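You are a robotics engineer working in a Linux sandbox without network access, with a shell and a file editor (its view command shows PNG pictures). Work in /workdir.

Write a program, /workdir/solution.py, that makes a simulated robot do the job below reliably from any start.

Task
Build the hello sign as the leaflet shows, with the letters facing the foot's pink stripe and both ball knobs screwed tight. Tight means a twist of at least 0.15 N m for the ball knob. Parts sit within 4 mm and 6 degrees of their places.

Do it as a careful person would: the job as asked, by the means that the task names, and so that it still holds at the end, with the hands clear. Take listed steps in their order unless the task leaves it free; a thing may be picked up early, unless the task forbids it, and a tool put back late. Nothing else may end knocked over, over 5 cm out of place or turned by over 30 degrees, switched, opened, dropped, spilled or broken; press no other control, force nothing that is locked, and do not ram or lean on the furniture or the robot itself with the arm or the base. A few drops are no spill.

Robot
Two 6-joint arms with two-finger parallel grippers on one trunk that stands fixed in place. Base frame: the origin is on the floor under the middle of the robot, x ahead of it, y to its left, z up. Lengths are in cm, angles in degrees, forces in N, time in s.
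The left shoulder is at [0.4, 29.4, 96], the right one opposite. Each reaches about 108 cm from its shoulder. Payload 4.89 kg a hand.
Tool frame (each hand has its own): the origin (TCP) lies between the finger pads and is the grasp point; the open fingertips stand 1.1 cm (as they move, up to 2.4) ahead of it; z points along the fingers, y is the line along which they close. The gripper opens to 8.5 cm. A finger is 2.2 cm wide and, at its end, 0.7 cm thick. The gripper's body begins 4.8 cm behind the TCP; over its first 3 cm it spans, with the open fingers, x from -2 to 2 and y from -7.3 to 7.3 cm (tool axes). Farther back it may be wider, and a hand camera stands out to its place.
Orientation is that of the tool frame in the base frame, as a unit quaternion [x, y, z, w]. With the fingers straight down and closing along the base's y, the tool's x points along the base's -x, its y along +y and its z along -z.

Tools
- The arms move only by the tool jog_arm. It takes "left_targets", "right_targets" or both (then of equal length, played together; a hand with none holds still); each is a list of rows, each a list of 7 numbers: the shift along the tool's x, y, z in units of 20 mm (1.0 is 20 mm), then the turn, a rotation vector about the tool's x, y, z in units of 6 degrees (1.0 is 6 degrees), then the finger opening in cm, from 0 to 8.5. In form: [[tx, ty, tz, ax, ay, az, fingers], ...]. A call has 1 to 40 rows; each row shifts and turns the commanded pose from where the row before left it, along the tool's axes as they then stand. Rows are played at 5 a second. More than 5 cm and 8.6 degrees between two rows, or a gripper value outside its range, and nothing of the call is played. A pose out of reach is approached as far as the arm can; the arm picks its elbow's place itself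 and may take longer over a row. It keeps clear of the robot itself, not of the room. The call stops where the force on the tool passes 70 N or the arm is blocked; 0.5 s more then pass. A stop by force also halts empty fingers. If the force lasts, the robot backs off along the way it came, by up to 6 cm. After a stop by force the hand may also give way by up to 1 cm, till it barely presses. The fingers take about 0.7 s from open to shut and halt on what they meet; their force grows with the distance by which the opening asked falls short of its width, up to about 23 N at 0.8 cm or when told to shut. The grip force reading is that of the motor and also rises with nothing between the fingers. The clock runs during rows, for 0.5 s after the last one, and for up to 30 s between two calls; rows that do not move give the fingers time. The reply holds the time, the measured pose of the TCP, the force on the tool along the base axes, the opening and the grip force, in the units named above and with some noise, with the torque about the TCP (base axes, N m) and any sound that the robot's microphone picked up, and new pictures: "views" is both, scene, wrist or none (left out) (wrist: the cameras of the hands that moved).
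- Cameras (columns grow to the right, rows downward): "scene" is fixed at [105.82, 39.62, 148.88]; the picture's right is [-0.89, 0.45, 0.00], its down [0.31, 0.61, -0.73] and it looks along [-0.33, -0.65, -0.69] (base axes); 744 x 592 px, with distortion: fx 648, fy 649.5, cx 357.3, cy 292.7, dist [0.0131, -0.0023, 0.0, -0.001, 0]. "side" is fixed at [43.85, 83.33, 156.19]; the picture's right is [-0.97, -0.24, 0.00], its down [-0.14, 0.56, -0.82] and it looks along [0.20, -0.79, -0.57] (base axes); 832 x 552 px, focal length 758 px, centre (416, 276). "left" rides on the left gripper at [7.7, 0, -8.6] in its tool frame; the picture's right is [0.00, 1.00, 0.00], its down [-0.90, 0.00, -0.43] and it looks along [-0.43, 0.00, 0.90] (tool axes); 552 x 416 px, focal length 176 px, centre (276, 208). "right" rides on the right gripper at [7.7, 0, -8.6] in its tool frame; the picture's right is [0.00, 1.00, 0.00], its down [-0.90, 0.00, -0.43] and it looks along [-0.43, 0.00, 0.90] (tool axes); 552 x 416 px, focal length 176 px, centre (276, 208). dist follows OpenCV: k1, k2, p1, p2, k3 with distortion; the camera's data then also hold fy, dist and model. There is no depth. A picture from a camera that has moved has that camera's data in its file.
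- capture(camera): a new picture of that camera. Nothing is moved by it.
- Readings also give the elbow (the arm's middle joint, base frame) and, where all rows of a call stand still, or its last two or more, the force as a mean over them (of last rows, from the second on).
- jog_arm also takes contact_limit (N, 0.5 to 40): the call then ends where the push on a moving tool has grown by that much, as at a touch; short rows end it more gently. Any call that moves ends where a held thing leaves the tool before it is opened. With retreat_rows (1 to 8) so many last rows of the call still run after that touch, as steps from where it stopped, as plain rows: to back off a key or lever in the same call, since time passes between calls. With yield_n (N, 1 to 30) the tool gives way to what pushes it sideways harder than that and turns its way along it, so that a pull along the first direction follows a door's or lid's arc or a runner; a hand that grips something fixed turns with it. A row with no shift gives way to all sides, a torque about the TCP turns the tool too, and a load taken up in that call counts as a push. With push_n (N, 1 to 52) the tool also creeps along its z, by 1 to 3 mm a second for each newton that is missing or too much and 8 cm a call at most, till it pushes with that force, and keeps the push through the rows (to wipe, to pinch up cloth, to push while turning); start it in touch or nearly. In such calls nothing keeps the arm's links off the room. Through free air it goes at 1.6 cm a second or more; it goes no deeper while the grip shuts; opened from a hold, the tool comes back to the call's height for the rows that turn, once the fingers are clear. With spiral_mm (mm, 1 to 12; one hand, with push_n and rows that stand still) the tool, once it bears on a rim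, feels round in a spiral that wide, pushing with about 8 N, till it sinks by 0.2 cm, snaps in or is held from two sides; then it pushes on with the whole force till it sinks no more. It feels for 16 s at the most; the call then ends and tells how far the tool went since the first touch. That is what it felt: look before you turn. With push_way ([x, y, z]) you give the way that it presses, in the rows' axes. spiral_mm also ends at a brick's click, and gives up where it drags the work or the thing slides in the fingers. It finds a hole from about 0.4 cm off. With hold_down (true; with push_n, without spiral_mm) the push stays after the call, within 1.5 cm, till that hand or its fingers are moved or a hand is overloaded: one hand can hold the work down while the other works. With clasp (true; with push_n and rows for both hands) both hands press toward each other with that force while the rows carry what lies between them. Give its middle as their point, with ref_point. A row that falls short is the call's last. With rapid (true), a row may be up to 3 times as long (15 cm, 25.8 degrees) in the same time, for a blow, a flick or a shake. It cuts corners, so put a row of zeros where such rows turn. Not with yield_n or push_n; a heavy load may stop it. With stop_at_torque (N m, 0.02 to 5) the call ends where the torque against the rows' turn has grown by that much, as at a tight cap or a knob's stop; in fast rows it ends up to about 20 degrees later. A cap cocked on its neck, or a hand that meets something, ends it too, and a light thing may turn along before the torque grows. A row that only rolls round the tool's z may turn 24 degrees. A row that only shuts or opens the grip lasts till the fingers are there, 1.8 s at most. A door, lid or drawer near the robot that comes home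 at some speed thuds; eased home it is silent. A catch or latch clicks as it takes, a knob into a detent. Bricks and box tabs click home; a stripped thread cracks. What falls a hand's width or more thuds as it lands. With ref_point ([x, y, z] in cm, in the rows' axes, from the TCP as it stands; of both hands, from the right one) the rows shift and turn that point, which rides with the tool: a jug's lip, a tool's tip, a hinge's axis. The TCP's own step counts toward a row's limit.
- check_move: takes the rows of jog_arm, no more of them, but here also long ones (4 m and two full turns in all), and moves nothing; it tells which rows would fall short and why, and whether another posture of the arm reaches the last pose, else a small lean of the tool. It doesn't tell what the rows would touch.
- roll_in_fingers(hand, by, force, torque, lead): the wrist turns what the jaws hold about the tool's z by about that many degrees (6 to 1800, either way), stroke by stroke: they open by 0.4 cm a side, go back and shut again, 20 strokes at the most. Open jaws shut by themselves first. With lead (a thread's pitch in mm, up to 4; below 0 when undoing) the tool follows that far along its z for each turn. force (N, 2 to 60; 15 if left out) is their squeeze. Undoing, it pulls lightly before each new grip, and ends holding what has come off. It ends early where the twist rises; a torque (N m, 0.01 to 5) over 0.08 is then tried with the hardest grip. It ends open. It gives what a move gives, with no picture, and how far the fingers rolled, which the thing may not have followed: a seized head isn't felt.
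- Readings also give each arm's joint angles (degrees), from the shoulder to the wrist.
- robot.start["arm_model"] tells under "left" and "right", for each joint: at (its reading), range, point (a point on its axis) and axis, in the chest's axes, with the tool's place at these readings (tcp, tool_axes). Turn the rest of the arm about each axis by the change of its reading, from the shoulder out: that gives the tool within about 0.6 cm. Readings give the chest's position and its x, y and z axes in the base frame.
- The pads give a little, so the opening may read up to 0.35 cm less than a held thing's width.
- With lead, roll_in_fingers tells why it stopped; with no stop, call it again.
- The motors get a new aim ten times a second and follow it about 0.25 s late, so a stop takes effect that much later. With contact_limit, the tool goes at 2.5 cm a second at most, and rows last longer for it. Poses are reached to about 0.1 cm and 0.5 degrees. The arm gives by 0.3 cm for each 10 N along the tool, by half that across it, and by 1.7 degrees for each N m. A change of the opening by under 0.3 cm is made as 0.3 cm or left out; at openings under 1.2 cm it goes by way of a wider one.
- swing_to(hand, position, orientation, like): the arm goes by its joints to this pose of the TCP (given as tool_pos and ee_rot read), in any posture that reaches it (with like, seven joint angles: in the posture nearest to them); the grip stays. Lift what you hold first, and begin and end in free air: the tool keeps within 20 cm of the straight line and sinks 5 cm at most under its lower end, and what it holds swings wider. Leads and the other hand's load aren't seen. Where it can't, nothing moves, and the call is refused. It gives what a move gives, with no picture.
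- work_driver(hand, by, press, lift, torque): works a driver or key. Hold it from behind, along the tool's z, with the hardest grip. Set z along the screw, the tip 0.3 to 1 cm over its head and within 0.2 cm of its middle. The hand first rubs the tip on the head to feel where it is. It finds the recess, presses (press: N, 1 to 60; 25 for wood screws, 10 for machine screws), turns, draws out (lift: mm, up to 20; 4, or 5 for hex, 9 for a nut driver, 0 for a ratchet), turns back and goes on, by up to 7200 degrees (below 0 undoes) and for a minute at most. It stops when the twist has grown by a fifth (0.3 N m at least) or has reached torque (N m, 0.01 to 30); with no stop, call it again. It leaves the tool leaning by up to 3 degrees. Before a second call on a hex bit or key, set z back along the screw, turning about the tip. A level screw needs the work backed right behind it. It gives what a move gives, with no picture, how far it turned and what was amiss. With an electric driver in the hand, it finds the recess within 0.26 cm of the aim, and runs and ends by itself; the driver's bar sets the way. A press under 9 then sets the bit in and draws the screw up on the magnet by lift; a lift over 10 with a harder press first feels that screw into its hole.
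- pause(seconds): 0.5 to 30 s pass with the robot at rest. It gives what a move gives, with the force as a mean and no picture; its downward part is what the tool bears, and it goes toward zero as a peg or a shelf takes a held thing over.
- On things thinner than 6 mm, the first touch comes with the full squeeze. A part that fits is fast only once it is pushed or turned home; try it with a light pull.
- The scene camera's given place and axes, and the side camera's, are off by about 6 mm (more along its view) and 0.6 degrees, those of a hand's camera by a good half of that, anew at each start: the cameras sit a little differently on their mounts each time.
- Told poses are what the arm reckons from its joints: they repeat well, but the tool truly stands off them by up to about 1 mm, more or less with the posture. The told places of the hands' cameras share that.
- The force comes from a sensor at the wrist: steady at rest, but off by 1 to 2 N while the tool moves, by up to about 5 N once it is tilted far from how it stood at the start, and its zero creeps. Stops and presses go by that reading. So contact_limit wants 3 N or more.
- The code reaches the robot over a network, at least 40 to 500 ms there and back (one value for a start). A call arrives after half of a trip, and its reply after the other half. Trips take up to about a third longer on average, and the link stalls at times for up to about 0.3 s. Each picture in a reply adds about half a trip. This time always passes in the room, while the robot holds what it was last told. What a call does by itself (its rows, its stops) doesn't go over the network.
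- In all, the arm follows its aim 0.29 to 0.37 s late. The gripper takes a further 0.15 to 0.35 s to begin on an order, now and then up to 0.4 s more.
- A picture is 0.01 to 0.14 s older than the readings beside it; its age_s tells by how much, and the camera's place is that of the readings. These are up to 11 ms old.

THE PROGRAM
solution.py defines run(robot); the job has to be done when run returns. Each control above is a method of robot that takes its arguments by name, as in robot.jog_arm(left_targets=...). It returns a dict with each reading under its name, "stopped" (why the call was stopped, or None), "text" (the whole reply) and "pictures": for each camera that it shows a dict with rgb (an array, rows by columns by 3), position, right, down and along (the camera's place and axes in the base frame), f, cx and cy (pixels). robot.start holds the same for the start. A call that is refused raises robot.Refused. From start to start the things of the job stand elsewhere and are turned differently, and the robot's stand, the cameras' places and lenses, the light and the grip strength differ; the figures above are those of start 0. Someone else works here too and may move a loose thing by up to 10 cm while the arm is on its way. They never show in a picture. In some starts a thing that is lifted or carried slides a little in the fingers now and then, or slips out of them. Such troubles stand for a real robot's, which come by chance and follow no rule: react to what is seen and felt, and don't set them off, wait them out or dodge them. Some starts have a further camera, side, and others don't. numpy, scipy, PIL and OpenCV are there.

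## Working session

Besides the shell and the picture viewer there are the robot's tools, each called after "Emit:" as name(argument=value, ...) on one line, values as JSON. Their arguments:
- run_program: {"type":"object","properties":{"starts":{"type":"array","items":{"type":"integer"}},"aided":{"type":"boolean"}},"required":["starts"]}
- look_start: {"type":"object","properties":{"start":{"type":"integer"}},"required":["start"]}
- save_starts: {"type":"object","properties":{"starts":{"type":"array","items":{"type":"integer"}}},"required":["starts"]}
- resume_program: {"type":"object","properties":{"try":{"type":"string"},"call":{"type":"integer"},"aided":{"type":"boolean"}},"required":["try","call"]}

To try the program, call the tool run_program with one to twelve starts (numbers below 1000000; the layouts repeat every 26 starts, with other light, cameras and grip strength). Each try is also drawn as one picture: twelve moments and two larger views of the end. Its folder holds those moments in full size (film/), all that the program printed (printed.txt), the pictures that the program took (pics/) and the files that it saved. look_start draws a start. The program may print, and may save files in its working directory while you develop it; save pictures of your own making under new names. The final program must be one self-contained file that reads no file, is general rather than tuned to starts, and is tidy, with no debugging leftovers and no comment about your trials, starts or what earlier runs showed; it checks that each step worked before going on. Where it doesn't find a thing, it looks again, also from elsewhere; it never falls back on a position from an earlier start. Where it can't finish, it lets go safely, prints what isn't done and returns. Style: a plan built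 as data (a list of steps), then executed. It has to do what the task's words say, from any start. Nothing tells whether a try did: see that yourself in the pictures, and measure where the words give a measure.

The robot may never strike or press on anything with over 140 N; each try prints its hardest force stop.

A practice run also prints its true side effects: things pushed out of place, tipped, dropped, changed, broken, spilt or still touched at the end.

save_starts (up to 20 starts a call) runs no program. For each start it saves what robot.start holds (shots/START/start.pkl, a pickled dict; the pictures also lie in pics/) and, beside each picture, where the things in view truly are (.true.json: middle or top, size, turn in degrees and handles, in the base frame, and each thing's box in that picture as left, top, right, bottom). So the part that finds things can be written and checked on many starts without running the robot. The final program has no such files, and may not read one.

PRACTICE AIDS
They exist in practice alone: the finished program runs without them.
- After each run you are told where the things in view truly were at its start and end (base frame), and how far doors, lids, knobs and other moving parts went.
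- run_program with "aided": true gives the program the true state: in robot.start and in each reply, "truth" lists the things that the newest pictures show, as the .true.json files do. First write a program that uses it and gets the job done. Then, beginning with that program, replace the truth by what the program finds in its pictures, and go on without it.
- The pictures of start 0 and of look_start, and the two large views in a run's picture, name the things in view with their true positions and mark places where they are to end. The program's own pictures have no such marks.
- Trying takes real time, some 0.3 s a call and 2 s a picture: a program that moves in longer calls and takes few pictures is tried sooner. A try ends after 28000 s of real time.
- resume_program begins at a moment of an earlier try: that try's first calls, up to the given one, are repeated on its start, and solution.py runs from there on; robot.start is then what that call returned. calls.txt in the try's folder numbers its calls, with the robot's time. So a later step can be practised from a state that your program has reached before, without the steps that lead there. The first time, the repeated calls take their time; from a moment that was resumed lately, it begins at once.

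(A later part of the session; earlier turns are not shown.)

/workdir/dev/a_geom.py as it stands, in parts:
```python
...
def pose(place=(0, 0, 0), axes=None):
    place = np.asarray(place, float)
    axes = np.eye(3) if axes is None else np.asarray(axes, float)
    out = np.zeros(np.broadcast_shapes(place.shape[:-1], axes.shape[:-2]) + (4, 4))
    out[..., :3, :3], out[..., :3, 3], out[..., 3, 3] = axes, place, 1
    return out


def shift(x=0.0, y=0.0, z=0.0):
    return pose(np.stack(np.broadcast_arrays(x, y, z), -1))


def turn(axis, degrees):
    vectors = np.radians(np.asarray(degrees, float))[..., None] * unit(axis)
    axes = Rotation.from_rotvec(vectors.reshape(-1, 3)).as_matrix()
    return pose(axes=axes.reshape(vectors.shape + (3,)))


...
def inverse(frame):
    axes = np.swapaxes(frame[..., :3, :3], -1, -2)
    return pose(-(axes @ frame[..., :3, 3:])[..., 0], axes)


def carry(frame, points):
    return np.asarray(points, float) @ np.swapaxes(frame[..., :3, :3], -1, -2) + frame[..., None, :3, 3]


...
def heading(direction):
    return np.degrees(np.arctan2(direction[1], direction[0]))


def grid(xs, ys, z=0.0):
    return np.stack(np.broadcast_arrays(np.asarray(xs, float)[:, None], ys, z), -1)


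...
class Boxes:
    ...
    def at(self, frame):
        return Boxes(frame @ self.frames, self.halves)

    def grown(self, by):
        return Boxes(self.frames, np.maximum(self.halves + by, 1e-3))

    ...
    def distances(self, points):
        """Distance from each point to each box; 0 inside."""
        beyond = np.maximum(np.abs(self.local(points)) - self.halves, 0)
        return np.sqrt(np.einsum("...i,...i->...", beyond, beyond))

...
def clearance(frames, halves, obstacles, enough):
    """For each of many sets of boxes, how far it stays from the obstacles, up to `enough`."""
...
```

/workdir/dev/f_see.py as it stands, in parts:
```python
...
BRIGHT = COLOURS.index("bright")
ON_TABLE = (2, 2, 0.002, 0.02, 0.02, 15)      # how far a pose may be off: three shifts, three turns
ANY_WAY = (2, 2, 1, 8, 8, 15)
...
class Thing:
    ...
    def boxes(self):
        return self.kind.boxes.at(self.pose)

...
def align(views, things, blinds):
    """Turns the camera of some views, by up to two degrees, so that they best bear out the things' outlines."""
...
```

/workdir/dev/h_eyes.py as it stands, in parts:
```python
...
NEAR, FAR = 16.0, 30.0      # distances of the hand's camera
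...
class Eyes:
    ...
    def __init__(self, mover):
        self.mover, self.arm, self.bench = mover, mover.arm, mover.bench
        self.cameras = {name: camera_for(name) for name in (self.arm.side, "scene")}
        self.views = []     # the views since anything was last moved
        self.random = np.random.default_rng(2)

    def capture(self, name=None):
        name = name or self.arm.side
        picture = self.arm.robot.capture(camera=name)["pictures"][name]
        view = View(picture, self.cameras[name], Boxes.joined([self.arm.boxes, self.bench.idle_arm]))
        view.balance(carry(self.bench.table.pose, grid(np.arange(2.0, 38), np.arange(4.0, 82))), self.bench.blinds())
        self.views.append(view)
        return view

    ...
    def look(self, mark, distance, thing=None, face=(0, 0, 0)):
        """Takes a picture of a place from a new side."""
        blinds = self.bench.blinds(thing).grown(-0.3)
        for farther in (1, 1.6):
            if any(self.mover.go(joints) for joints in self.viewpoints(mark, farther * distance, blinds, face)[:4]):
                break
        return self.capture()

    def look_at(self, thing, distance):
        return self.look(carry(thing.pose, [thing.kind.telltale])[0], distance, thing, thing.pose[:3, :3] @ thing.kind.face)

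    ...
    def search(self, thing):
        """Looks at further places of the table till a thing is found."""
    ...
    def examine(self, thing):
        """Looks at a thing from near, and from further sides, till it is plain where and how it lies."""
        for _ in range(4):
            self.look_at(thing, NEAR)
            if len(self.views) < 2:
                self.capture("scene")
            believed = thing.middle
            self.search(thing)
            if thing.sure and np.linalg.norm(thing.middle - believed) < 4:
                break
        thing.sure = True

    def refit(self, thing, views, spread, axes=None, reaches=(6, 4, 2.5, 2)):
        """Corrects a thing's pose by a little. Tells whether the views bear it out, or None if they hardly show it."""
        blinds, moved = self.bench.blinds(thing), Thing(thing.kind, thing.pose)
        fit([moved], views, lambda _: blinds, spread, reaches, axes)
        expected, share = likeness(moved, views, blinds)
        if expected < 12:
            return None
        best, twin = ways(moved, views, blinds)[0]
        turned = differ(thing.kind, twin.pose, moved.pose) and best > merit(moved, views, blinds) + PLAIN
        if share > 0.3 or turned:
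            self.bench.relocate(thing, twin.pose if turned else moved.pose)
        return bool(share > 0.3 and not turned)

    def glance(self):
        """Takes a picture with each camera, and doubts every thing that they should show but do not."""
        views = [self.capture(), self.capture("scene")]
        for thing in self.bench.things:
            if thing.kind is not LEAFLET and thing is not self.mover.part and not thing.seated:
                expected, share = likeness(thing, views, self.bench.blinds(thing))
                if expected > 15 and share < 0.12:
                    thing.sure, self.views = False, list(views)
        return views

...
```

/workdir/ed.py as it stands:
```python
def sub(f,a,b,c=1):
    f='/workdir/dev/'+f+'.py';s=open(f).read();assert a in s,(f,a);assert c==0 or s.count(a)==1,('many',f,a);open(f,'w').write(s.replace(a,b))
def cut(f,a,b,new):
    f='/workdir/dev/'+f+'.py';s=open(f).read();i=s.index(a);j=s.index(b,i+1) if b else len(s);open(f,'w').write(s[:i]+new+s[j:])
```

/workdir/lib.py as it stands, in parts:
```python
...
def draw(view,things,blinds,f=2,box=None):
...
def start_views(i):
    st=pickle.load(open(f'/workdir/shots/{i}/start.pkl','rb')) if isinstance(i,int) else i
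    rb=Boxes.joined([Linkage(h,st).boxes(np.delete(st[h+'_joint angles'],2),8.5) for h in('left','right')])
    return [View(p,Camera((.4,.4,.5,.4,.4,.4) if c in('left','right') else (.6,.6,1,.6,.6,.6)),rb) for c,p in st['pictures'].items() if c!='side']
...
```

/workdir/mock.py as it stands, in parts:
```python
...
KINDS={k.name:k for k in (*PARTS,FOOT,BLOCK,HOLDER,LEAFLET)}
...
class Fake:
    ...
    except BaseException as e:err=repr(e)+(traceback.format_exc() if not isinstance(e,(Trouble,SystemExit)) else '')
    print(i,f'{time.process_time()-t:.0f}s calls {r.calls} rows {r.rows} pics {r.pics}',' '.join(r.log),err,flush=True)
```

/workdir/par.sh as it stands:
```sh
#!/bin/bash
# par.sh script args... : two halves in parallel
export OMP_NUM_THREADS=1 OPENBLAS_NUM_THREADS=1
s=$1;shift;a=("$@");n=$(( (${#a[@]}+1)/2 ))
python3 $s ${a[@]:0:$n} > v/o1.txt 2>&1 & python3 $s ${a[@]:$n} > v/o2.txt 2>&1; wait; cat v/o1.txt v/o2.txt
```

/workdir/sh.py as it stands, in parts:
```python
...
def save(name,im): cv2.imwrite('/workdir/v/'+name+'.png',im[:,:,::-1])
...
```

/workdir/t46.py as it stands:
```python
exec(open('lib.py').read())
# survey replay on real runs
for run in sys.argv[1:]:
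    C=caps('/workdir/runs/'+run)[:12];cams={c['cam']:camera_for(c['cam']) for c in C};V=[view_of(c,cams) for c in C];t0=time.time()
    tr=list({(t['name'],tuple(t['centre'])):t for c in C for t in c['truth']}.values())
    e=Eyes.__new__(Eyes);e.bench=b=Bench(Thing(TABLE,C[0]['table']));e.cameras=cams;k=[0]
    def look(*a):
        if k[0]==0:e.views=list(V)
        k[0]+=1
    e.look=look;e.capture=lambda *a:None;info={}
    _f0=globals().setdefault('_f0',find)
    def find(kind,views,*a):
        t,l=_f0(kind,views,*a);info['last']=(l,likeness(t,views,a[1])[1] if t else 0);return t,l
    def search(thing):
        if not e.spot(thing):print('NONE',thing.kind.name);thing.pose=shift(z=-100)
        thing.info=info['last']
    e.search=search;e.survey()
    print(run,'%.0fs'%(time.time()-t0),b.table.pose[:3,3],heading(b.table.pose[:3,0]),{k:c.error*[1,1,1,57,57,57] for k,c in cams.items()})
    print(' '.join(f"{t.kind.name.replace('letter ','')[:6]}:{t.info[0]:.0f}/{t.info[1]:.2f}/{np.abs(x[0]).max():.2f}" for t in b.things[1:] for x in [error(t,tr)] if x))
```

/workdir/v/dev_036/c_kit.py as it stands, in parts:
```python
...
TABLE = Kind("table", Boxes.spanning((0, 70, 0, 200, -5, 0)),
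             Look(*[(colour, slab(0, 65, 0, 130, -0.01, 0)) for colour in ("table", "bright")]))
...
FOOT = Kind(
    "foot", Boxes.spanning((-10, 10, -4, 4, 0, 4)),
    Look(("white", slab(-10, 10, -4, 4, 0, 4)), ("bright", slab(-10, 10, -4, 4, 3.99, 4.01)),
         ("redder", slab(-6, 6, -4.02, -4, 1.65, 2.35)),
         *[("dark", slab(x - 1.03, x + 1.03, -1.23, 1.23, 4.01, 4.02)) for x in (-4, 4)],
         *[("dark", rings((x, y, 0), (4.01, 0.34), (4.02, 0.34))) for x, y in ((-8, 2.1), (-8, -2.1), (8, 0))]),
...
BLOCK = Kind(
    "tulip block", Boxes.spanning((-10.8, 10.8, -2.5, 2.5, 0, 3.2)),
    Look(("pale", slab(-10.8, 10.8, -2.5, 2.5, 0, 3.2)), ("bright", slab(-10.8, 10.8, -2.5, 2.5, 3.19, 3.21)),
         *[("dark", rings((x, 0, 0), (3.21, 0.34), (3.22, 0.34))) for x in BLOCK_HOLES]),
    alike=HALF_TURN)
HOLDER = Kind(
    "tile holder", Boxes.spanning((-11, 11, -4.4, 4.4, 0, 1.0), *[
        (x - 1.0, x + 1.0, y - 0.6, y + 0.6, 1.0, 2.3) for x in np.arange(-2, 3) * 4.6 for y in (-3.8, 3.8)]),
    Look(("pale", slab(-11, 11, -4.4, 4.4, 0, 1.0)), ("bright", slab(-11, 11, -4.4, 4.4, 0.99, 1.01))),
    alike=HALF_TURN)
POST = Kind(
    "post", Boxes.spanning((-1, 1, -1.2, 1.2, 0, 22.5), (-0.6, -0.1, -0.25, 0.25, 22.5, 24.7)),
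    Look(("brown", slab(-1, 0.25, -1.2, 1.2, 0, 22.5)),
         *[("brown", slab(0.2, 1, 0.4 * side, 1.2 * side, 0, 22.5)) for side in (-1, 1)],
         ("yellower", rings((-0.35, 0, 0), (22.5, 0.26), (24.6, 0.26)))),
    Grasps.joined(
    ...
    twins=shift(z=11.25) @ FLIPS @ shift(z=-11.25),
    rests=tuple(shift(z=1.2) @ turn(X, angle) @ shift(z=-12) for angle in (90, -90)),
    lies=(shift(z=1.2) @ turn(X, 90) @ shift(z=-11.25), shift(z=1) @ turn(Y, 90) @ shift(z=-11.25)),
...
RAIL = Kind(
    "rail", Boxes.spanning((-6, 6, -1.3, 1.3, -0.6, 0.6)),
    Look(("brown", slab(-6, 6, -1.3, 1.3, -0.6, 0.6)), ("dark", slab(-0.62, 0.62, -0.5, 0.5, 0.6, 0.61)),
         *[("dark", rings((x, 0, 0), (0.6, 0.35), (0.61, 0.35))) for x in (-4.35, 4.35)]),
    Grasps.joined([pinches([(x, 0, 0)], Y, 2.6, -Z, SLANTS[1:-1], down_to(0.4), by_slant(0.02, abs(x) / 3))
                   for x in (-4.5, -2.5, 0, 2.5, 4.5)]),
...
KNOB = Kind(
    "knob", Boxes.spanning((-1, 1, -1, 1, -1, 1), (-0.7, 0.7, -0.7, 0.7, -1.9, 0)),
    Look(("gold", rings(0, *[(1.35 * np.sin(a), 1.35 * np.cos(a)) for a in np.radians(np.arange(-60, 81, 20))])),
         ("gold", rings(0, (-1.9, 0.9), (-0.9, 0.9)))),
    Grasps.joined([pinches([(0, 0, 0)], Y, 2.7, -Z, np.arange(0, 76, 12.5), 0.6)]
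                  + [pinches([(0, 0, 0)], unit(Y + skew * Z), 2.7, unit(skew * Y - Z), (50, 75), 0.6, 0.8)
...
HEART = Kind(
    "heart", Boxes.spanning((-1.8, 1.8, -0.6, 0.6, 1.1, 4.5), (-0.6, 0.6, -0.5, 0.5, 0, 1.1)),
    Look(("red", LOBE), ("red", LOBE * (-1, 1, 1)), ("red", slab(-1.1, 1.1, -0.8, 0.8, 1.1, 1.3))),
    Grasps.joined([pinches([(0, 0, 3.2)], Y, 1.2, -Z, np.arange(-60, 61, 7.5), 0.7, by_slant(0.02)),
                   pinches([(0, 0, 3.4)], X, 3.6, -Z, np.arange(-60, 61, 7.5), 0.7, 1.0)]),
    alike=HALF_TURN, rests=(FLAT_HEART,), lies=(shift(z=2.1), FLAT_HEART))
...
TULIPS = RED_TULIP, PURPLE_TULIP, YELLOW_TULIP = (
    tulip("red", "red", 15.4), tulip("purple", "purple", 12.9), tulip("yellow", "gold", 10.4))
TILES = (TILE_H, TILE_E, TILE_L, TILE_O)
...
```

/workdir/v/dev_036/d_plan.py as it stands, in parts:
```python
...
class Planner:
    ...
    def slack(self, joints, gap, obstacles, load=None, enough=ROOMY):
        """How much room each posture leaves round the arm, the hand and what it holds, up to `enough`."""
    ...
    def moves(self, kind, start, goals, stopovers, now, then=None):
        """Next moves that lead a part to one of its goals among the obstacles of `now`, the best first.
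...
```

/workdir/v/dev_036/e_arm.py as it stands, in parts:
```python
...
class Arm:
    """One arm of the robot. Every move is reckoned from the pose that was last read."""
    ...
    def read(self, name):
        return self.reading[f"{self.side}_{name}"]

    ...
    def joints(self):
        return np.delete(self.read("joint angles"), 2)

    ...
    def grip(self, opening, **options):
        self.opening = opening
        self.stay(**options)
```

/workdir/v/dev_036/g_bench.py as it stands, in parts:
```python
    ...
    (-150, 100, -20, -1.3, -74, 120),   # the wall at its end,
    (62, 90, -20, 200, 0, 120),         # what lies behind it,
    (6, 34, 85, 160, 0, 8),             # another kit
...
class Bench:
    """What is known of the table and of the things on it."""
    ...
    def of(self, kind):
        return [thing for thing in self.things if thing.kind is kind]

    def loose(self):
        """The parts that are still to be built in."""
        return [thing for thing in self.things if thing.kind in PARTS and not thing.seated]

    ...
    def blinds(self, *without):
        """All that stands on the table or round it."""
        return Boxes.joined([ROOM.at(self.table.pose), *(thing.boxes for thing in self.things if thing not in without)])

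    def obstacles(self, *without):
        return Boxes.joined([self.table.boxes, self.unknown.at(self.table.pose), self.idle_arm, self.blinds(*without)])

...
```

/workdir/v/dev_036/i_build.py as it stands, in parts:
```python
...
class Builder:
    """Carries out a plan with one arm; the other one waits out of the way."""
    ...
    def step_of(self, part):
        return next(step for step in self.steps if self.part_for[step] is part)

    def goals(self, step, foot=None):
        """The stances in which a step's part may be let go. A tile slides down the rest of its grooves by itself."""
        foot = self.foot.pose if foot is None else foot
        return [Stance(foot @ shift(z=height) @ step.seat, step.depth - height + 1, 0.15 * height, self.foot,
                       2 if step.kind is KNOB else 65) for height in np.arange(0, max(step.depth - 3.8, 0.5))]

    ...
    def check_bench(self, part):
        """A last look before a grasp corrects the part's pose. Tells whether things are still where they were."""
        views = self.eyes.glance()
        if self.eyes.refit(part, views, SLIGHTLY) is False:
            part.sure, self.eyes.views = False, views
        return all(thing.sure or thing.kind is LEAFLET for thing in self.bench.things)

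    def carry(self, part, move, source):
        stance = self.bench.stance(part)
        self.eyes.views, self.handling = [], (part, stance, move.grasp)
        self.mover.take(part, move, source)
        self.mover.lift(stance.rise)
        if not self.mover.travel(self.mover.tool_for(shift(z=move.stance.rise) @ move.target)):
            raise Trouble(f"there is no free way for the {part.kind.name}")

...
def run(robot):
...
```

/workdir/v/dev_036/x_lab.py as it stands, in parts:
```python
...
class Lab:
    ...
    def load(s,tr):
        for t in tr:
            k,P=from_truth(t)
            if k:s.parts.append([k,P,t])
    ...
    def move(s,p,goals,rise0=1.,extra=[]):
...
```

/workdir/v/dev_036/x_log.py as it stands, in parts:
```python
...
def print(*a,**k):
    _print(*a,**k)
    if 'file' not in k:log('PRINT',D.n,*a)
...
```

```bash
cd /workdir; cat > /tmp/e3.py <<'E'
exec(open('/workdir/ed.py').read())
sub('g_bench','(62, 90, -20, 200, 0, 120),         #','(62, 140, -20, 200, 0, 200),        #')
sub('f_see','ON_TABLE = (2, 2, 0.002, 0.02, 0.02, 15)      #','ON_TABLE = (2, 2, 1e-4, 1e-3, 1e-3, 15)       #')
E
python3 /tmp/e3.py; (python3 t46.py 036_start5 036_start18 &  python3 t46.py 036_start4 033_start0; wait)
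```

```text
036_start4 59s [ 65.48 -58.42  74.  ] -0.08050135226465628 {'right': array([-0.27,  0.13, -0.26,  0.17,  0.09,  0.39]), 'scene': array([ 0.32,  0.13,  0.72,  0.23,  0.53, -0.39])}
foot:146/0.84/0.11 red tu:115/0.71/0.11 purple:104/0.69/0.15 yellow:112/0.77/0.05 tulip :385/0.84/0.09 tile h:266/0.64/0.05 heart:48/0.85/0.10 H:29/0.88/0.05 E:23/0.78/0.05 L:45/0.94/0.10 O:49/0.78/0.05 L:40/0.83/0.08 post:6/0.93/0.14 post:18/0.86/0.14 rail:119/0.96/0.14 knob:16/0.85/0.39 knob:4/0.78/0.70
033_start0 56s [ 60.46 -63.4   74.  ] -0.019379547531937852 {'right': array([-0.1 ,  0.24,  0.08, -0.  , -0.07,  0.14]), 'scene': array([ 0.32,  0.15, -0.62,  0.6 , -0.2 , -0.06])}
foot:134/0.88/0.06 red tu:71/0.70/0.09 purple:66/0.69/0.12 yellow:95/0.79/0.11 tulip :318/0.83/0.05 tile h:447/0.71/0.08 heart:26/0.62/0.26 H:54/0.93/0.13 E:25/0.86/0.08 L:10/0.87/0.10 O:58/0.81/0.08 L:54/0.92/0.11 post:6/0.94/0.09 post:22/0.86/0.05 rail:201/0.94/0.12 knob:5/0.92/0.53 knob:10/0.85/0.12
036_start5 67s [77.25  1.48 74.  ] 44.96653796002978 {'left': array([ 0.06,  0.27, -0.27, -0.4 , -0.16,  0.05]), 'scene': array([-0.07, -0.06,  0.16,  0.56, -0.62,  0.3 ])}
foot:82/0.87/0.12 red tu:174/0.76/0.23 purple:148/0.72/0.20 yellow:110/0.74/0.18 tulip :409/0.85/0.21 tile h:261/0.67/0.17 heart:80/0.84/0.26 H:35/0.86/0.23 E:20/0.81/0.14 L:28/0.93/0.17 O:82/0.83/0.14 L:61/0.93/0.14 post:7/0.92/0.26 post:15/0.82/0.15 rail:117/0.90/0.31 knob:1/0.94/0.37 knob:9/0.85/0.50
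036_start18 56s [  5.01 -73.39  74.  ] -45.06109925781013 {'right': array([-0.05,  0.48,  0.03, -0.17, -0.21, -0.26]), 'scene': array([-0.21,  0.02,  0.32, -0.39,  0.02, -0.17])}
foot:150/0.85/0.06 red tu:115/0.77/0.04 purple:136/0.79/0.10 yellow:111/0.76/0.06 tulip :410/0.80/0.01 tile h:297/0.60/0.05 heart:58/0.87/0.10 H:84/0.88/0.07 E:21/0.78/0.04 L:24/0.93/0.07 O:98/0.84/0.06 L:20/0.93/0.10 post:5/0.84/0.05 post:18/0.74/0.06 rail:113/0.87/0.03 knob:21/0.90/0.07 knob:3/0.78/0.06
```

```bash
cd /workdir; cat > /tmp/e4.py <<'E'
exec(open('/workdir/ed.py').read())
sub('c_kit','''    rests=tuple(shift(z=1.2) @ turn(X, angle) @ shift(z=-12) for angle in (90, -90)),''','''    rests=tuple(shift(z=height) @ turn(axis, angle) @ shift(z=-12) for axis, height in ((X, 1.2), (Y, 1)) for angle in (90, -90)),''')
sub('h_eyes','''        self.random = np.random.default_rng(2)
''','''        self.alarms = collections.Counter()     # by thing: how often it was doubted since it last moved
        self.random = np.random.default_rng(2)
''')
sub('h_eyes','''        blinds = self.bench.blinds(thing).grown(-0.3)
''','''        blinds = self.bench.blinds(thing).grown(-0.3)
        if self.arm.gap < 2.5 and not self.mover.part and self.mover.planner.slack(self.arm.joints[None], 4, blinds)[0] > 0.5:
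            self.arm.grip(4)
''')
cut('h_eyes','''        for _ in range(4):
            self.look_at(thing, NEAR)''','''    def refit''','''        for _ in range(4):
            self.look_at(thing, NEAR)
            if len(self.views) < 2:
                self.capture("scene")
            believed = thing.middle
            self.search(thing)
            moved = np.linalg.norm(thing.middle - believed)
            self.alarms[thing] *= moved < 1
            if thing.sure and moved < 4:
                break
        thing.sure = True

    def doubt(self, thing, views):
        """Has a thing examined anew, unless that has twice been for nothing."""
        self.alarms[thing] += 1
        if self.alarms[thing] <= 2:
            thing.sure, self.views = False, list(views)

''')
sub('h_eyes','''                    thing.sure, self.views = False, list(views)
        return views''','''                    self.doubt(thing, views)
        return views''')
sub('i_build','''            part.sure, self.eyes.views = False, views
''','''            self.eyes.doubt(part, views)
''')
sub('i_build','''        self.eyes.views, self.handling = [], (part, stance, move.grasp)
''','''        self.eyes.views, self.eyes.alarms[part], self.handling = [], 0, (part, stance, move.grasp)
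''')
E
python3 /tmp/e4.py; cat > t50.py <<'E'
exec(open('lib.py').read())
W=pickle.load(open('v/worlds.pkl','rb'))
for i in range(26):
    T,things=W[i];a=round(heading(T[:3,0])/45)*45;p=(turn(Z,-a)@T)[:2,3];q=np.array([round((p[0]-.5)/5)*5+.5,round((p[1]-1.6)/5)*5+1.6])
    T2=turn(Z,a)@shift(*q,74);h=[P for n,P in things if n=='tile holder'][0];l=[P for n,P in things if n=='leaflet'][0]
    print(i,a,p,q,'holder',(inverse(T2)@h)[:2,3],'leaflet',(inverse(T2)@l)[:2,3],heading((inverse(T2)@l)[:3,0]).round(1))
E
python3 t50.py
```

```text
0 0 [ 60.5 -63.4] [ 60.5 -63.4] holder [17.  59.4] leaflet [40.54 30.3 ] -5.0
1 0 [ 60.5 -63.4] [ 60.5 -63.4] holder [17.  59.4] leaflet [39.95 25.94] 6.0
2 0 [ 55.5 -68.4] [ 55.5 -68.4] holder [16.7 55. ] leaflet [41.71 28.42] 3.0
3 0 [ 55.5 -68.4] [ 55.5 -68.4] holder [17.  59.4] leaflet [41.2  23.64] 1.0
4 0 [ 65.5 -58.4] [ 65.5 -58.4] holder [17.  59.4] leaflet [42.84 32.35] 2.6
5 45 [ 55.58 -50.32] [ 55.5 -48.4] holder [16.98 54.41] leaflet [39.61 22.4 ] 3.2
6 0 [ 55.5 -63.4] [ 55.5 -63.4] holder [17.  59.4] leaflet [41.6 25.2] 0.0
7 0 [ 65.5 -68.4] [ 65.5 -68.4] holder [17.  59.4] leaflet [38.61 25.72] -2.0
8 0 [ 65.5 -58.4] [ 65.5 -58.4] holder [17.  59.4] leaflet [41.6 22.8] 0.0
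9 0 [ 55.5 -63.4] [ 55.5 -63.4] holder [17.  59.4] leaflet [41.31 25.98] 2.0
10 0 [ 65.5 -63.4] [ 65.5 -63.4] holder [17.  59.4] leaflet [40.5 28. ] 0.0
11 0 [ 55.5 -68.4] [ 55.5 -68.4] holder [19.5 62.2] leaflet [41.7  34.34] 1.0
12 0 [ 55.5 -58.4] [ 55.5 -58.4] holder [17.  59.4] leaflet [40.59 24.33] 0.0
13 0 [ 55.5 -63.4] [ 55.5 -63.4] holder [17.  59.4] leaflet [40.5 27. ] 0.0
14 0 [ 65.5 -58.4] [ 65.5 -58.4] holder [17.  59.4] leaflet [40.5 28. ] 0.0
15 0 [ 55.5 -63.4] [ 55.5 -63.4] holder [17. 60.] leaflet [41.69 29.53] -2.0
16 0 [ 55.5 -58.4] [ 55.5 -58.4] holder [17. 60.] leaflet [40.5 28. ] 0.0
17 0 [ 55.5 -58.4] [ 55.5 -58.4] holder [14.5 59. ] leaflet [41.9  32.41] 4.5
18 -45 [ 54.96 -48.5 ] [ 55.5 -48.4] holder [16.46 59.9 ] leaflet [39.57 28.74] -5.2
19 0 [ 55.5 -63.4] [ 55.5 -63.4] holder [17. 60.] leaflet [42.97 26.78] 0.9
20 0 [ 60.5 -63.4] [ 60.5 -63.4] holder [17.  59.4] leaflet [42.41 33.85] 0.5
21 45 [ 60.98 -55.12] [ 60.5 -53.4] holder [20.89 56.3 ] leaflet [40.97 30.55] 2.4
22 45 [ 55.79 -53.18] [ 55.5 -53.4] holder [16.98 59.41] leaflet [40.79 28.22] -0.0
23 0 [ 60.5 -63.4] [ 60.5 -63.4] holder [17.  59.4] leaflet [40.5 28. ] 0.0
24 0 [ 65.5 -58.4] [ 65.5 -58.4] holder [17.  59.4] leaflet [37.93 23.71] 1.1
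25 0 [ 55.5 -58.4] [ 55.5 -58.4] holder [17.  59.4] leaflet [40.94 26.11] -1.2
```

```bash
cd /workdir; cat > t50.py <<'E'
exec(open('lib.py').read())
W=pickle.load(open('v/worlds.pkl','rb'));ims=[]
for i in (5,18,21,22):
    T,things=W[i];a=round(heading(T[:3,0])/45)*45;q={5:(55.5,-53.4),18:(55.5,-48.4),21:(60.5,-53.4),22:(55.5,-53.4)}[i]
    T2=turn(Z,a)@shift(*q,74);W[i]=(T2,things)
    v=start_views(i)[0];b=Bench(Thing(TABLE,T2));b.things=[Thing(KINDS[n],P) for n,P in things]
    align([v],b.of(FOOT)+b.of(HOLDER)+b.of(BLOCK)+b.of(POST),b.blinds)
    ims.append(draw(v,[b.table,*b.things],b.blinds,1))
pickle.dump(W,open('v/worlds.pkl','wb'));sh.save('a',sh.grid(ims,2))
E
python3 t50.py; (./par.sh mock.py {0..25} > v/mock1.txt 2>&1 &)
```

```text
(no output)
```

View /workdir/v/a.png

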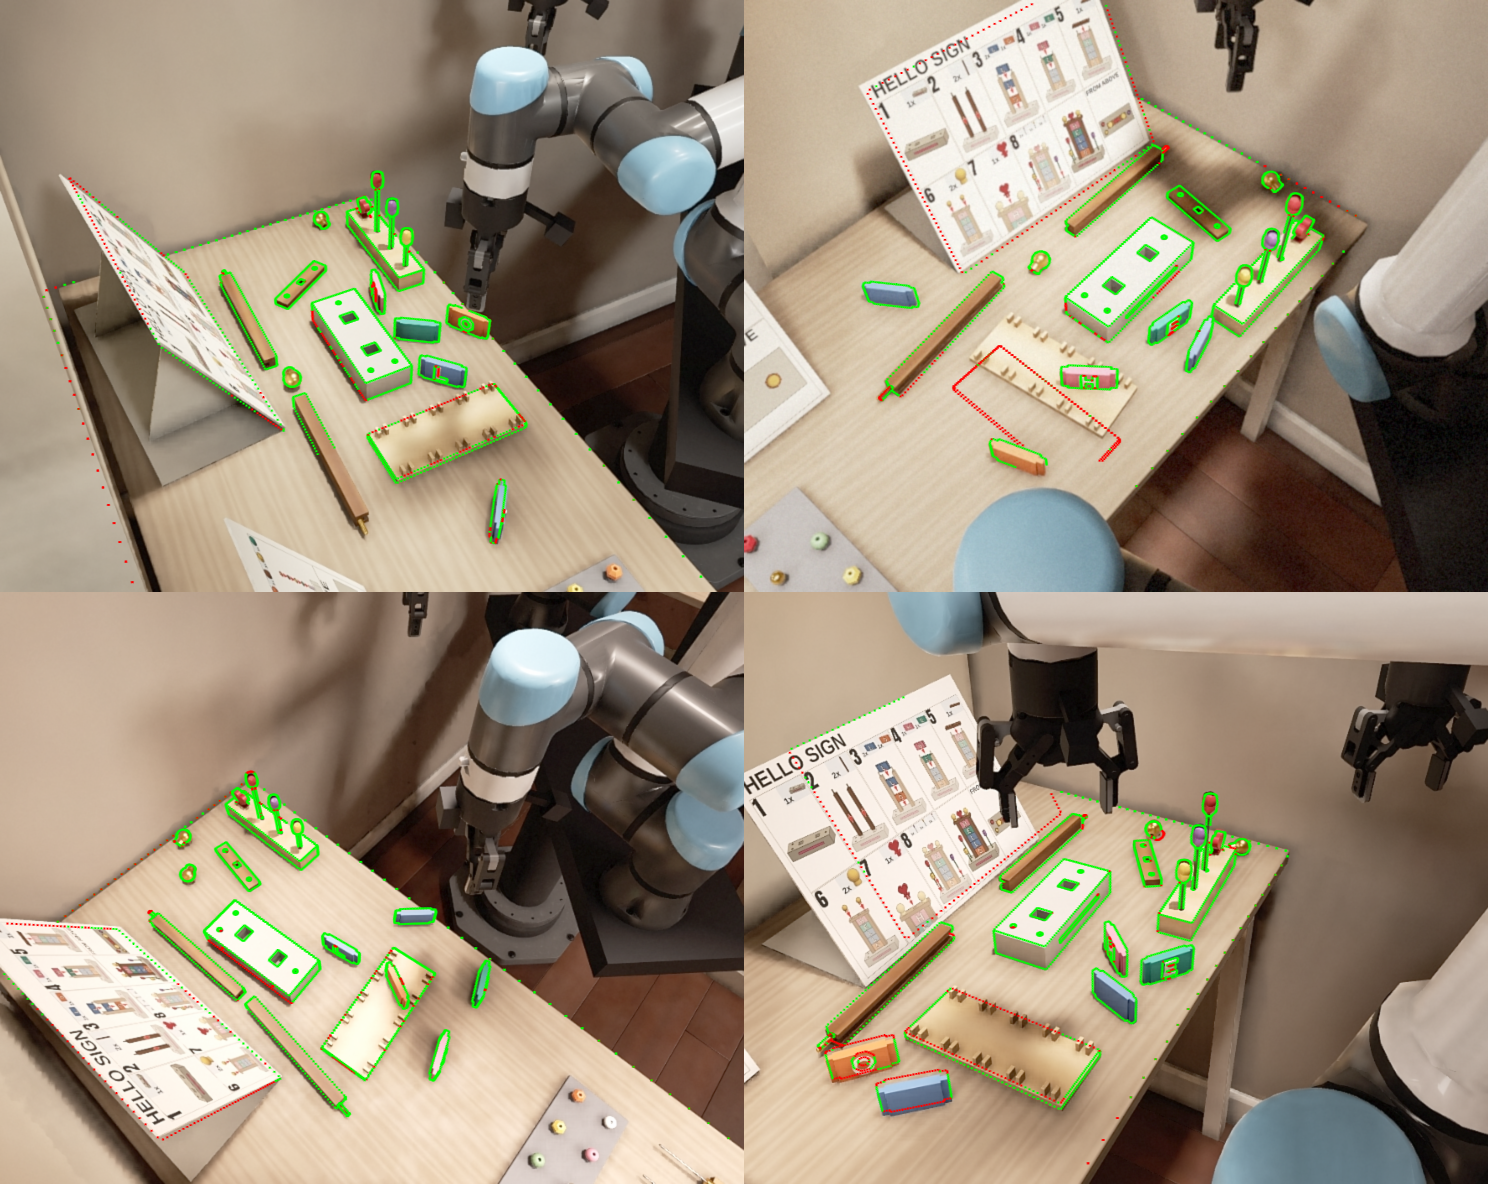

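```bash
cd /workdir; for r in 032_start3 033_start0 033_start3 035_start3 036_start4 036_start5 036_start18; do echo == $r; grep -n -i -B3 -A1 "left the tool\|has left the fingers" runs/$r/log.txt | grep -v "^--" | cut -c1-210; grep -c CARRY runs/$r/log.txt; done
```

```text
== 032_start3
6
== 033_start0
495-  392 jog_arm stay<grip<take<carry 3  713.6 [80.2, -28.2, 77.94] [-0.6, 0.0, -0.1] 1.39 
496-  393 jog_arm line<lift<carry 1  714.6 [80.24, -28.14, 78.91] [-0.5, -0.5, 0.1] 1.39 
497-  394 jog_arm follow<go<travel<carry 14  718.2 [78.8, -29.44, 81.97] [-0.5, -0.3, -0.5] 1.39 
498:  395 jog_arm follow<go<travel<carry 15  719.8 [78.23, -30.01, 81.12] [-0.5, -0.5, 0.6] 0.0 stopped in row 5 (right hand): the held thing left the tool; the commanded pose is now the measured one
499:PRINT 395 Trouble while trying to slide in the letter E: stopped in row 5 (right hand): the held thing left the tool; the commanded pose is now the measured one.
500-  396 jog_arm stay<grip<free_hand<do 3  721.7 [78.23, -30.01, 81.12] [-0.7, -0.3, 0.8] 0.61 
551-  435 jog_arm line<settle<take<carry 1  794.3 [73.92, 12.6, 77.9] [-0.2, -0.8, 0.3] 2.58 
552-  436 jog_arm stay<grip<take<carry 3  796.4 [73.93, 12.6, 77.92] [-0.2, -0.8, 0.1] 1.39 
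553-  437 jog_arm line<lift<carry 1  797.3 [73.92, 12.6, 78.93] [-0.6, -0.8, -0.2] 1.39 
554:  438 jog_arm follow<go<travel<carry 23  799.2 [76.48, 7.9, 83.92] [-1.0, 0.1, -0.2] 0.0 stopped in row 6 (right hand): the held thing left the tool; the commanded pose is now the measured one
555:PRINT 438 Trouble while trying to slide in the letter H: stopped in row 6 (right hand): the held thing left the tool; the commanded pose is now the measured one.
556-  439 jog_arm stay<grip<free_hand<do 3  801.0 [76.49, 7.88, 83.93] [-1.5, 0.2, 0.2] 0.61 
576-  455 jog_arm stay<grip<take<carry 3  833.0 [76.28, 11.68, 76.0] [-0.7, 1.4, 1.9] 7.45 
577-  456 jog_arm line<lift<carry 1  834.0 [76.16, 11.72, 76.92] [-1.6, 1.2, -1.0] 7.45 
578-  457 jog_arm follow<go<travel<carry 15  837.9 [73.54, 8.48, 89.08] [-0.3, 0.8, -0.6] 7.45 
579:  458 jog_arm follow<go<travel<carry 10  840.2 [72.09, 10.44, 80.05] [0.2, -0.2, 1.5] 5.27 stopped in row 8 (right hand): the held thing left the tool; the commanded pose is now the measured one
580:PRINT 458 Trouble while trying to slide in the letter H: stopped in row 8 (right hand): the held thing left the tool; the commanded pose is now the measured one.
581-  459 jog_arm stay<grip<free_hand<do 3  842.4 [72.05, 10.47, 80.03] [-0.1, 0.3, 0.6] 5.92 
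12
== 033_start3
547-  421 jog_arm line<settle<take<carry 1  762.2 [65.56, -22.52, 77.58] [-0.1, 0.6, -0.5] 3.83 
548-  422 jog_arm stay<grip<take<carry 3  764.2 [65.56, -22.52, 77.59] [-0.2, 0.5, -0.3] 2.61 
549-  423 jog_arm line<lift<carry 1  765.2 [65.58, -22.5, 78.57] [-0.3, 0.2, -1.8] 2.61 
550:  424 jog_arm follow<go<travel<carry 12  767.2 [68.62, -18.87, 91.94] [-0.1, 0.0, -0.5] 0.0 stopped in row 6 (right hand): the held thing left the tool; the commanded pose is now the measured one
551:PRINT 424 Trouble while trying to screw on the left knob: stopped in row 6 (right hand): the held thing left the tool; the commanded pose is now the measured one.
552-  425 jog_arm stay<grip<free_hand<do 3  768.8 [68.64, -18.85, 91.95] [-0.1, 0.1, -0.7] 0.59 
23
== 035_start3
3
== 036_start4
475-  354 jog_arm line<take<carry 3 {'contact_limit': 8} 740.1 [74.6, -26.82, 76.95] [0.2, 0.9, 0.3] 3.87 
476-  355 jog_arm stay<grip<take<carry 3  742.1 [74.62, -26.82, 76.89] [-0.1, 1.0, 0.2] 2.69 
477-  356 jog_arm line<lift<carry 1  743.1 [74.6, -26.85, 77.95] [0.1, 0.9, -1.1] 2.69 
478:  357 jog_arm follow<go<travel<carry 17  745.9 [76.29, -24.28, 80.44] [-0.4, 0.8, -0.5] 0.0 stopped in row 11 (right hand): the held thing left the tool; the commanded pose is now the measured one
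479:PRINT 357 Trouble while trying to screw on the left knob: stopped in row 11 (right hand): the held thing left the tool; the commanded pose is now the measured one.
480-  358 jog_arm stay<grip<free_hand<do 3  747.7 [76.29, -24.28, 80.46] [-0.3, 0.6, -0.6] 0.61 
26
== 036_start5
0
== 036_start18
191-  135 jog_arm stay<grip<take<carry 3  376.8 [75.4, -51.52, 76.69] [-1.2, -0.6, 0.7] 2.0 
192-  136 jog_arm line<lift<carry 1  377.9 [75.4, -51.52, 77.72] [-1.3, -1.4, -0.3] 2.0 
193-  137 jog_arm follow<go<travel<carry 8  380.5 [73.2, -57.49, 93.7] [-0.5, -1.7, -0.3] 1.95 
194:  138 jog_arm follow<go<travel<carry 14  381.2 [72.99, -57.62, 93.83] [-0.5, -0.7, 0.0] 0.0 stopped in row 1 (right hand): the held thing left the tool; the commanded pose is now the measured one
195:PRINT 138 Trouble while trying to plug in the right post: stopped in row 1 (right hand): the held thing left the tool; the commanded pose is now the measured one.
196-  139 jog_arm stay<grip<free_hand<do 3  383.0 [72.98, -57.65, 93.83] [0.0, -0.8, -0.5] 0.6 
5
```

```bash
cd /workdir; grep -h "FIND" runs/033_start3/log.txt runs/036_start4/log.txt runs/033_start0/log.txt | awk '$2>350 && $2<480' | cut -c1-150; sleep 420; cat v/mock1.txt | cut -c1-250
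```

```text
FIND 404 knob 2 lead 5 like 59 0.73 [ 65.51 -22.62  75.87] err [ 0.11 -0.12 -0.01] yaw 5 tilt 0/0
FIND 406 knob 3 lead 8 like 97 0.69 [ 65.51 -22.61  75.87] err [ 0.11 -0.11 -0.01] yaw -108 tilt 0/0
FIND 409 knob 4 lead 11 like 133 0.74 [ 65.48 -22.59  75.87] err [ 0.08 -0.09 -0.01] yaw -107 tilt 0/0
FIND 412 knob 5 lead 17 like 176 0.75 [ 65.47 -22.58  75.87] err [ 0.07 -0.08 -0.01] yaw -108 tilt 0/0
FIND 430 knob 2 lead 7 like 45 0.77 [ 61.94 -15.85  75.32] err [ 0.07 -0.24 -0.05] yaw -43 tilt 75/75
FIND 432 knob 3 lead 16 like 84 0.78 [ 61.96 -15.62  75.32] err [ 0.09 -0.02 -0.05] yaw -41 tilt 75/75
FIND 448 knob 2 lead 8 like 46 0.78 [ 65.51 -20.53  75.32] err [-0.02 -0.05  0.05] yaw -49 tilt 75/76
FIND 451 knob 3 lead 26 like 88 0.82 [ 65.52 -20.53  75.32] err [-0.01 -0.06  0.05] yaw -49 tilt 75/76
FIND 471 knob 2 lead 5 like 61 0.80 [67.45  3.45 75.88] err [0.15 0.05 0.  ] yaw -16 tilt 0/0
FIND 474 knob 3 lead 10 like 98 0.77 [67.42  3.45 75.88] err [0.12 0.05 0.  ] yaw -21 tilt 0/0
FIND 477 knob 4 lead 20 like 138 0.80 [67.43  3.45 75.88] err [0.13 0.05 0.  ] yaw -133 tilt 0/0
FIND 363 knob 2 lead 3 like 32 0.67 [ 82.91 -28.49  75.34] err [ 0.02 -0.1  -0.03] yaw -90 tilt 75/75
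FIND 365 knob 3 lead 14 like 72 0.73 [ 82.96 -28.52  75.34] err [ 0.03 -0.18 -0.03] yaw -77 tilt 75/75
FIND 383 knob 2 lead 12 like 39 0.89 [ 75.42 -28.19  75.34] err [-0.01 -0.06 -0.03] yaw -47 tilt 75/75
FIND 386 knob 3 lead 24 like 79 0.84 [ 75.41 -28.2   75.34] err [-0.03 -0.08 -0.03] yaw -47 tilt 75/75
FIND 405 knob 2 lead 8 like 53 0.83 [ 73.55 -20.49  75.89] err [ 0.05 -0.09  0.01] yaw -124 tilt 0/0
FIND 408 knob 3 lead 15 like 90 0.75 [ 73.56 -20.48  75.89] err [ 0.06 -0.08  0.01] yaw -123 tilt 0/0
FIND 453 knob 2 lead 4 like 44 0.81 [ 73.52 -20.46  75.89] err [ 0.02 -0.06  0.01] yaw 70 tilt 0/0
FIND 456 knob 3 lead 17 like 85 0.81 [ 73.57 -20.46  75.89] err [ 0.07 -0.06  0.01] yaw 74 tilt 0/0
FIND 401 letter E 2 lead 21 like 89 0.86 [ 78.51 -29.45  75.88] err [-0.09 -0.05 -0.02] yaw -0 tilt 3/0
FIND 444 letter H 2 lead 22 like 132 0.83 [76.57 12.91 74.48] err [-0.03 -0.09 -0.22] yaw 180 tilt 90/90
FIND 446 letter H 3 lead 39 like 214 0.89 [76.59 12.91 74.48] err [-0.01 -0.09 -0.22] yaw 180 tilt 90/90
FIND 463 letter H 2 lead 20 like 86 0.89 [79.45 16.96 74.48] err [-0.05 -0.14 -0.22] yaw -2 tilt 90/90
FIND 466 letter H 3 lead 39 like 162 0.94 [79.47 17.02 74.48] err [-0.03 -0.08 -0.22] yaw -1 tilt 90/90
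```

```bash
cd /workdir; cat > drops.py <<'E'
import sys;argv=sys.argv[1:];sys.argv=sys.argv[:1]
__name__='x';exec(open('mock.py').read())
rng=np.random.default_rng(int(os.environ.get('S',0)));TR=[];K=int(os.environ.get('K',2));OUT=[]
_jog=Arm.jog
def jog(a,poses,**k):TR.extend(poses);return _jog(a,poses,**k)
Arm.jog=jog
def drop(b,part,P):
    k=part.kind;mid=Thing(k,P).middle;h=mid[2]-74
    for n in range(50):
        lie=k.lies[rng.integers(len(k.lies))] if k not in (HEART,*TULIPS) else k.lies[1]
        if k in TILES:lie=k.lies[int(rng.random()<.85)]
        if k is KNOB:lie=k.lies[0]
        if k is RAIL:lie=k.lies[int(rng.random()<.15)]
        if k is POST or (k in TILES and lie[2,2]<.5):lie=lie@k.twins[rng.integers(len(k.twins))]
        if k in TILES and lie[2,2]<.5 and lie[2,1]>.5:lie=shift(z=.2)@lie
        m=Thing(k,lie).middle;s=(1.5+.2*h)*(1.5 if k is KNOB else 1)*(1+n/20)
        Q=pose([*(mid[:2]+rng.normal(0,s,2)),74])@turn(Z,rng.uniform(0,360))@shift(-m[0],-m[1])@lie
        bx=k.boxes.at(Q);t=carry(inverse(b.bench.table.pose),[Thing(k,Q).middle])[0]
        if clearance(bx.frames[None],bx.halves,b.bench.blinds(part),1)[0]>0:return Q,t
    return None,None
_carry=Builder.carry
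def wcarry(b,part,move,source):
    TR.clear();_carry(b,part,move,source)
    if part.kind is FOOT:return
    rows=TR[7:37];P0=part.pose;step=b.step_of(part);keep=b.mover.part;b.mover.part=None
    for _ in range(K):
        Q,t=drop(b,part,rows[rng.integers(len(rows))]@b.mover.hold)
        if Q is None:continue
        part.pose=Q;goals=b.goals(step)
        if t[0]<0:res='OFF'
        elif b.moves(part,goals,b.bench.obstacles(part)):res='ok'
        else:
            near=sorted([x for x in b.bench.loose() if x is not part],key=lambda x:x.boxes.distances(part.boxes.frames[:,:3,3]).min())[:5]
            res='clear' if b.moves(part,goals,b.bench.obstacles(part,*near)) else 'STUCK'
        OUT.append(res)
        if res=='STUCK':
            print('  ',b.arm.robot.i,part.kind.name,t.round(0),'up',Q[2,:3].round(0),flush=True)
            pickle.dump((b.arm.robot.i,b.bench.table.pose,[(x.kind.name,x.pose,x.seated) for x in b.bench.things],b.bench.things.index(part),[(s.title,b.bench.things.index(b.part_for[s])) for s in b.steps],b.arm.joints),open(f'v/stuck_{b.arm.robot.i}_{len(OUT)}.pkl','wb'))
    part.pose=P0;b.mover.part=keep
Builder.carry=wcarry
for i in map(int,argv):
    r=Fake(i);r.i=i;find_table=lambda v:Thing(TABLE,W[i][0]);t=time.process_time();OUT.clear()
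    try:run(r)
    except Exception:traceback.print_exc()
    print(i,f'{time.process_time()-t:.0f}s',dict(collections.Counter(OUT)),flush=True)
E
sleep 120; cat v/mock1.txt | cut -c1-250; cat par.sh
```

```text
#!/bin/bash
# par.sh script args... : two halves in parallel
export OMP_NUM_THREADS=1 OPENBLAS_NUM_THREADS=1
s=$1;shift;a=("$@");n=$(( (${#a[@]}+1)/2 ))
python3 $s ${a[@]:0:$n} > v/o1.txt 2>&1 & python3 $s ${a[@]:$n} > v/o2.txt 2>&1; wait; cat v/o1.txt v/o2.txt
```

```bash
cd /workdir; sleep 100; cat v/o1.txt v/o2.txt | cut -c1-250
```

```text
0 38s calls 372 rows 2592 pics 107 L^ post~ post post~ post O L L E~ E H rail knob~ knob knob~ knob red^ purple^ heart yellow red purple~ purple 
1 34s calls 374 rows 2612 pics 103 L^ post~ post post~ post O L L~ L E H rail~ rail knob~ knob knob~ knob red^ heart yellow red purple 
2 42s calls 342 rows 2447 pics 101 post~ post post O L L E H red^ rail~ rail knob~ knob~ knob knob~ knob heart yellow red purple 
3 33s calls 351 rows 2364 pics 99 post~ post post~ post O L L~ L E H rail knob~ knob knob~ knob red^ heart yellow red purple 
4 43s calls 396 rows 2766 pics 109 foot post~ post~ post post~ post O L L~ L E H rail knob~ knob knob~ knob red^ purple^ heart yellow red purple 
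5 43s calls 331 rows 2323 pics 99 post post~ post O L L E H rail knob~ knob knob~ knob~ knob red^ heart yellow red purple 
6 38s calls 381 rows 2552 pics 103 L^ post~ post post O~ O L L E~ E H rail~ rail knob~ knob knob~ knob red^ heart yellow red purple 
7 47s calls 354 rows 2315 pics 101 foot post~ post post~ post O L L E H rail knob~ knob knob~ knob red^ heart yellow red purple 
8 50s calls 437 rows 3000 pics 121 foot L^ post~ post~ post post~ post O L L~ L E~ E yellow^ purple^ H~ H red^ rail~ rail knob~ knob knob~ knob heart yellow red purple 
9 41s calls 378 rows 2427 pics 107 post~ post post~ post O~ O L L~ L E H~ H rail~ rail knob~ knob knob~ knob red^ heart yellow red purple 
Blocked: the hand cannot get at the post
Not done: plug in the left post; plug in the right post; slide in the letter O; slide in the letter L; slide in the letter L; slide in the letter E; slide in the letter H; put on the top rail; screw on the left knob; screw on the right knob; plug in 
10 37s calls 24 rows 268 pics 9  
11 46s calls 357 rows 2513 pics 101 post~ post post~ post O L L E H rail knob~ knob~ knob knob~ knob red^ heart yellow red purple 
12 49s calls 394 rows 2676 pics 115 post~ post post~ post O~ O L L~ L E H rail knob~ knob~ knob knob~ knob~ knob red^ purple^ heart yellow red purple 
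13 37s calls 390 rows 2675 pics 105 post~ post post~ post~ post O~ O L L E H~ H rail~ rail knob~ knob knob~ knob red^ heart yellow red purple 
14 55s calls 471 rows 3129 pics 127 foot L^ H^ post~ post post~ post~ post O yellow^ L~ L~ L~ L L E~ E H rail knob~ knob knob~ knob~ knob red^ purple^ heart yellow red purple 
15 32s calls 352 rows 2437 pics 101 L^ post~ post post~ post O L L E H~ H rail knob~ knob knob~ knob red^ heart yellow red purple 
16 49s calls 417 rows 2868 pics 113 L^ O^ H^ post~ post post~ post~ post O L L E H~ H rail knob~ knob knob~ knob~ knob red^ heart yellow red purple 
17 37s calls 374 rows 2476 pics 103 O^ post~ post post~ post O L~ L~ L L E H rail knob~ knob knob~ knob red^ heart yellow red purple 
18 53s calls 333 rows 2302 pics 95 post post~ post O~ O L L E H rail knob~ knob~ knob knob~ knob heart yellow red purple 
19 47s calls 366 rows 2473 pics 103 post~ post post~ post O~ O L L E H rail~ rail knob~ knob~ knob knob~ knob red^ heart yellow red purple 
20 31s calls 364 rows 2556 pics 101 L^ post~ post post~ post O L L E H~ H rail knob~ knob knob~ knob red^ heart yellow red purple 
21 62s calls 346 rows 2357 pics 101 post post~ post O L L E H rail knob~ knob~ knob knob~ knob~ knob red^ heart yellow red purple 
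22 60s calls 363 rows 2497 pics 109 knob^ post post~ post O L L E H rail~ rail knob~ knob~ knob knob~ knob~ knob red^ heart yellow red purple 
23 50s calls 391 rows 2586 pics 107 E^ post~ post post~ post O L L~ L E H rail knob~ knob knob~ knob~ knob red^ heart yellow red purple 
Blocked: the hand cannot get at the post
Not done: plug in the left post; plug in the right post; slide in the letter O; slide in the letter L; slide in the letter L; slide in the letter E; slide in the letter H; put on the top rail; screw on the left knob; screw on the right knob; plug in 
24 42s calls 31 rows 311 pics 11 H^ 
Blocked: the hand cannot get at the rail
Not done: put on the top rail; screw on the left knob; screw on the right knob; plug in the heart; plug in the yellow tulip; plug in the red tulip; plug in the purple tulip; draw the hand back
25 33s calls 180 rows 1355 pics 52 L^ post~ post post~ post O L L E H 
```

```bash
cd /workdir; cat t23.py; cat t24.py; python3 t23.py 10 24 25 8 | tail -5; (./par.sh drops.py {0..9} {11..23} > v/drops1.txt 2>&1 &)
```

```text
__name__='x'
exec(open('mock.py').read())
def plan_img(i,things=None,s=4):
    tb=W[i][0];im=np.full((70*s,100*s,3),235,np.uint8)
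    px=lambda p:np.int32(np.stack([(90-p[:,1])*s,(64-p[:,0])*s],1))
    cv2.rectangle(im,tuple(px(np.array([[0,0,0]]))[0].tolist()),tuple(px(np.array([[62,90,0]]))[0].tolist()),(200,180,140),1)
    col={'white':(255,255,255),'pale':(225,210,160),'brown':(150,90,40),'gold':(220,180,0),'orange':(255,120,0),'pink':(255,100,180),'red':(230,0,0),'teal':(0,170,150),'blue':(70,110,255),'purple':(150,60,220)}
    things=things or [Thing(KINDS[n],P) for n,P in W[i][1]]
    for t in sorted(things,key=lambda t:t.kind in PARTS):
        for k in range(len(t.boxes.frames)):
            h=cv2.convexHull(px(carry(inverse(tb),t.boxes.only([k]).corners())))
            cv2.fillConvexPoly(im,h,col[COLOURS[t.kind.look.colour]]);cv2.polylines(im,[h],True,(0,0,0),1)
        if t.kind is KNOB or t.kind.name.startswith('letter') or t.kind is FOOT:
            d=(0,0,-3) if t.kind is KNOB else (0,-6 if t.kind is FOOT else -2,0)
            p=px(carry(inverse(tb)@t.pose,[(0,0,0),d]));cv2.line(im,tuple(p[0].tolist()),tuple(p[1].tolist()),(255,0,255),1)
    cv2.putText(im,f'{i} {(inverse(tb)@[6,-42 if i not in(5,21,22) else 42,0,1])[:2].round()}',(2,14),0,.5,(0,0,0),1)
    return im
if len(sys.argv)>1:sh.save('plans',sh.grid([plan_img(int(i)) for i in sys.argv[1:]],4))
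__name__='x'
exec(open('mock.py').read())
def setup(i):
    global find_table
    r=Fake(i);r.i=i;find_table=lambda v:Thing(TABLE,W[i][0])
    b=Builder(r,make_plan());b.bench.things=[Thing(KINDS[n],P,True) for n,P in W[i][1]];b.bench.unknown=NOTHING;return b
def why(b,p,st=None,askew=True):
    st=st or b.bench.stance(p);B=b.bench;n=lambda o:int(np.isfinite(b.planner.prices(p.kind,[st],o,askew=askew)[0]).sum())
    far=Boxes.spanning((900,901,0,1,0,1));tb=B.table.boxes;room=Boxes.joined([tb,ROOM.at(B.table.pose)])
    fixed=Boxes.joined([room,*[t.boxes for t in B.things if t.kind not in PARTS and t is not p]])
    print('  ',p.kind.name,(inverse(B.table.pose)@st.pose)[:3,3],'free',n(far),'table',n(tb),'room',n(room),'fixed',n(fixed),'all',n(B.obstacles(p)),'| each',{t.kind.name:n(Boxes.joined([room,t.boxes])) for t in B.things if t is not p and n(Boxes.joined([room,t.boxes]))<n(room)*.7})
if sys.argv[1:]:
  for a in sys.argv[1:]:
    i,k=a.split(':');b=setup(int(i));print(i)
    for p in b.bench.things:
        if k in p.kind.name:why(b,p)
```

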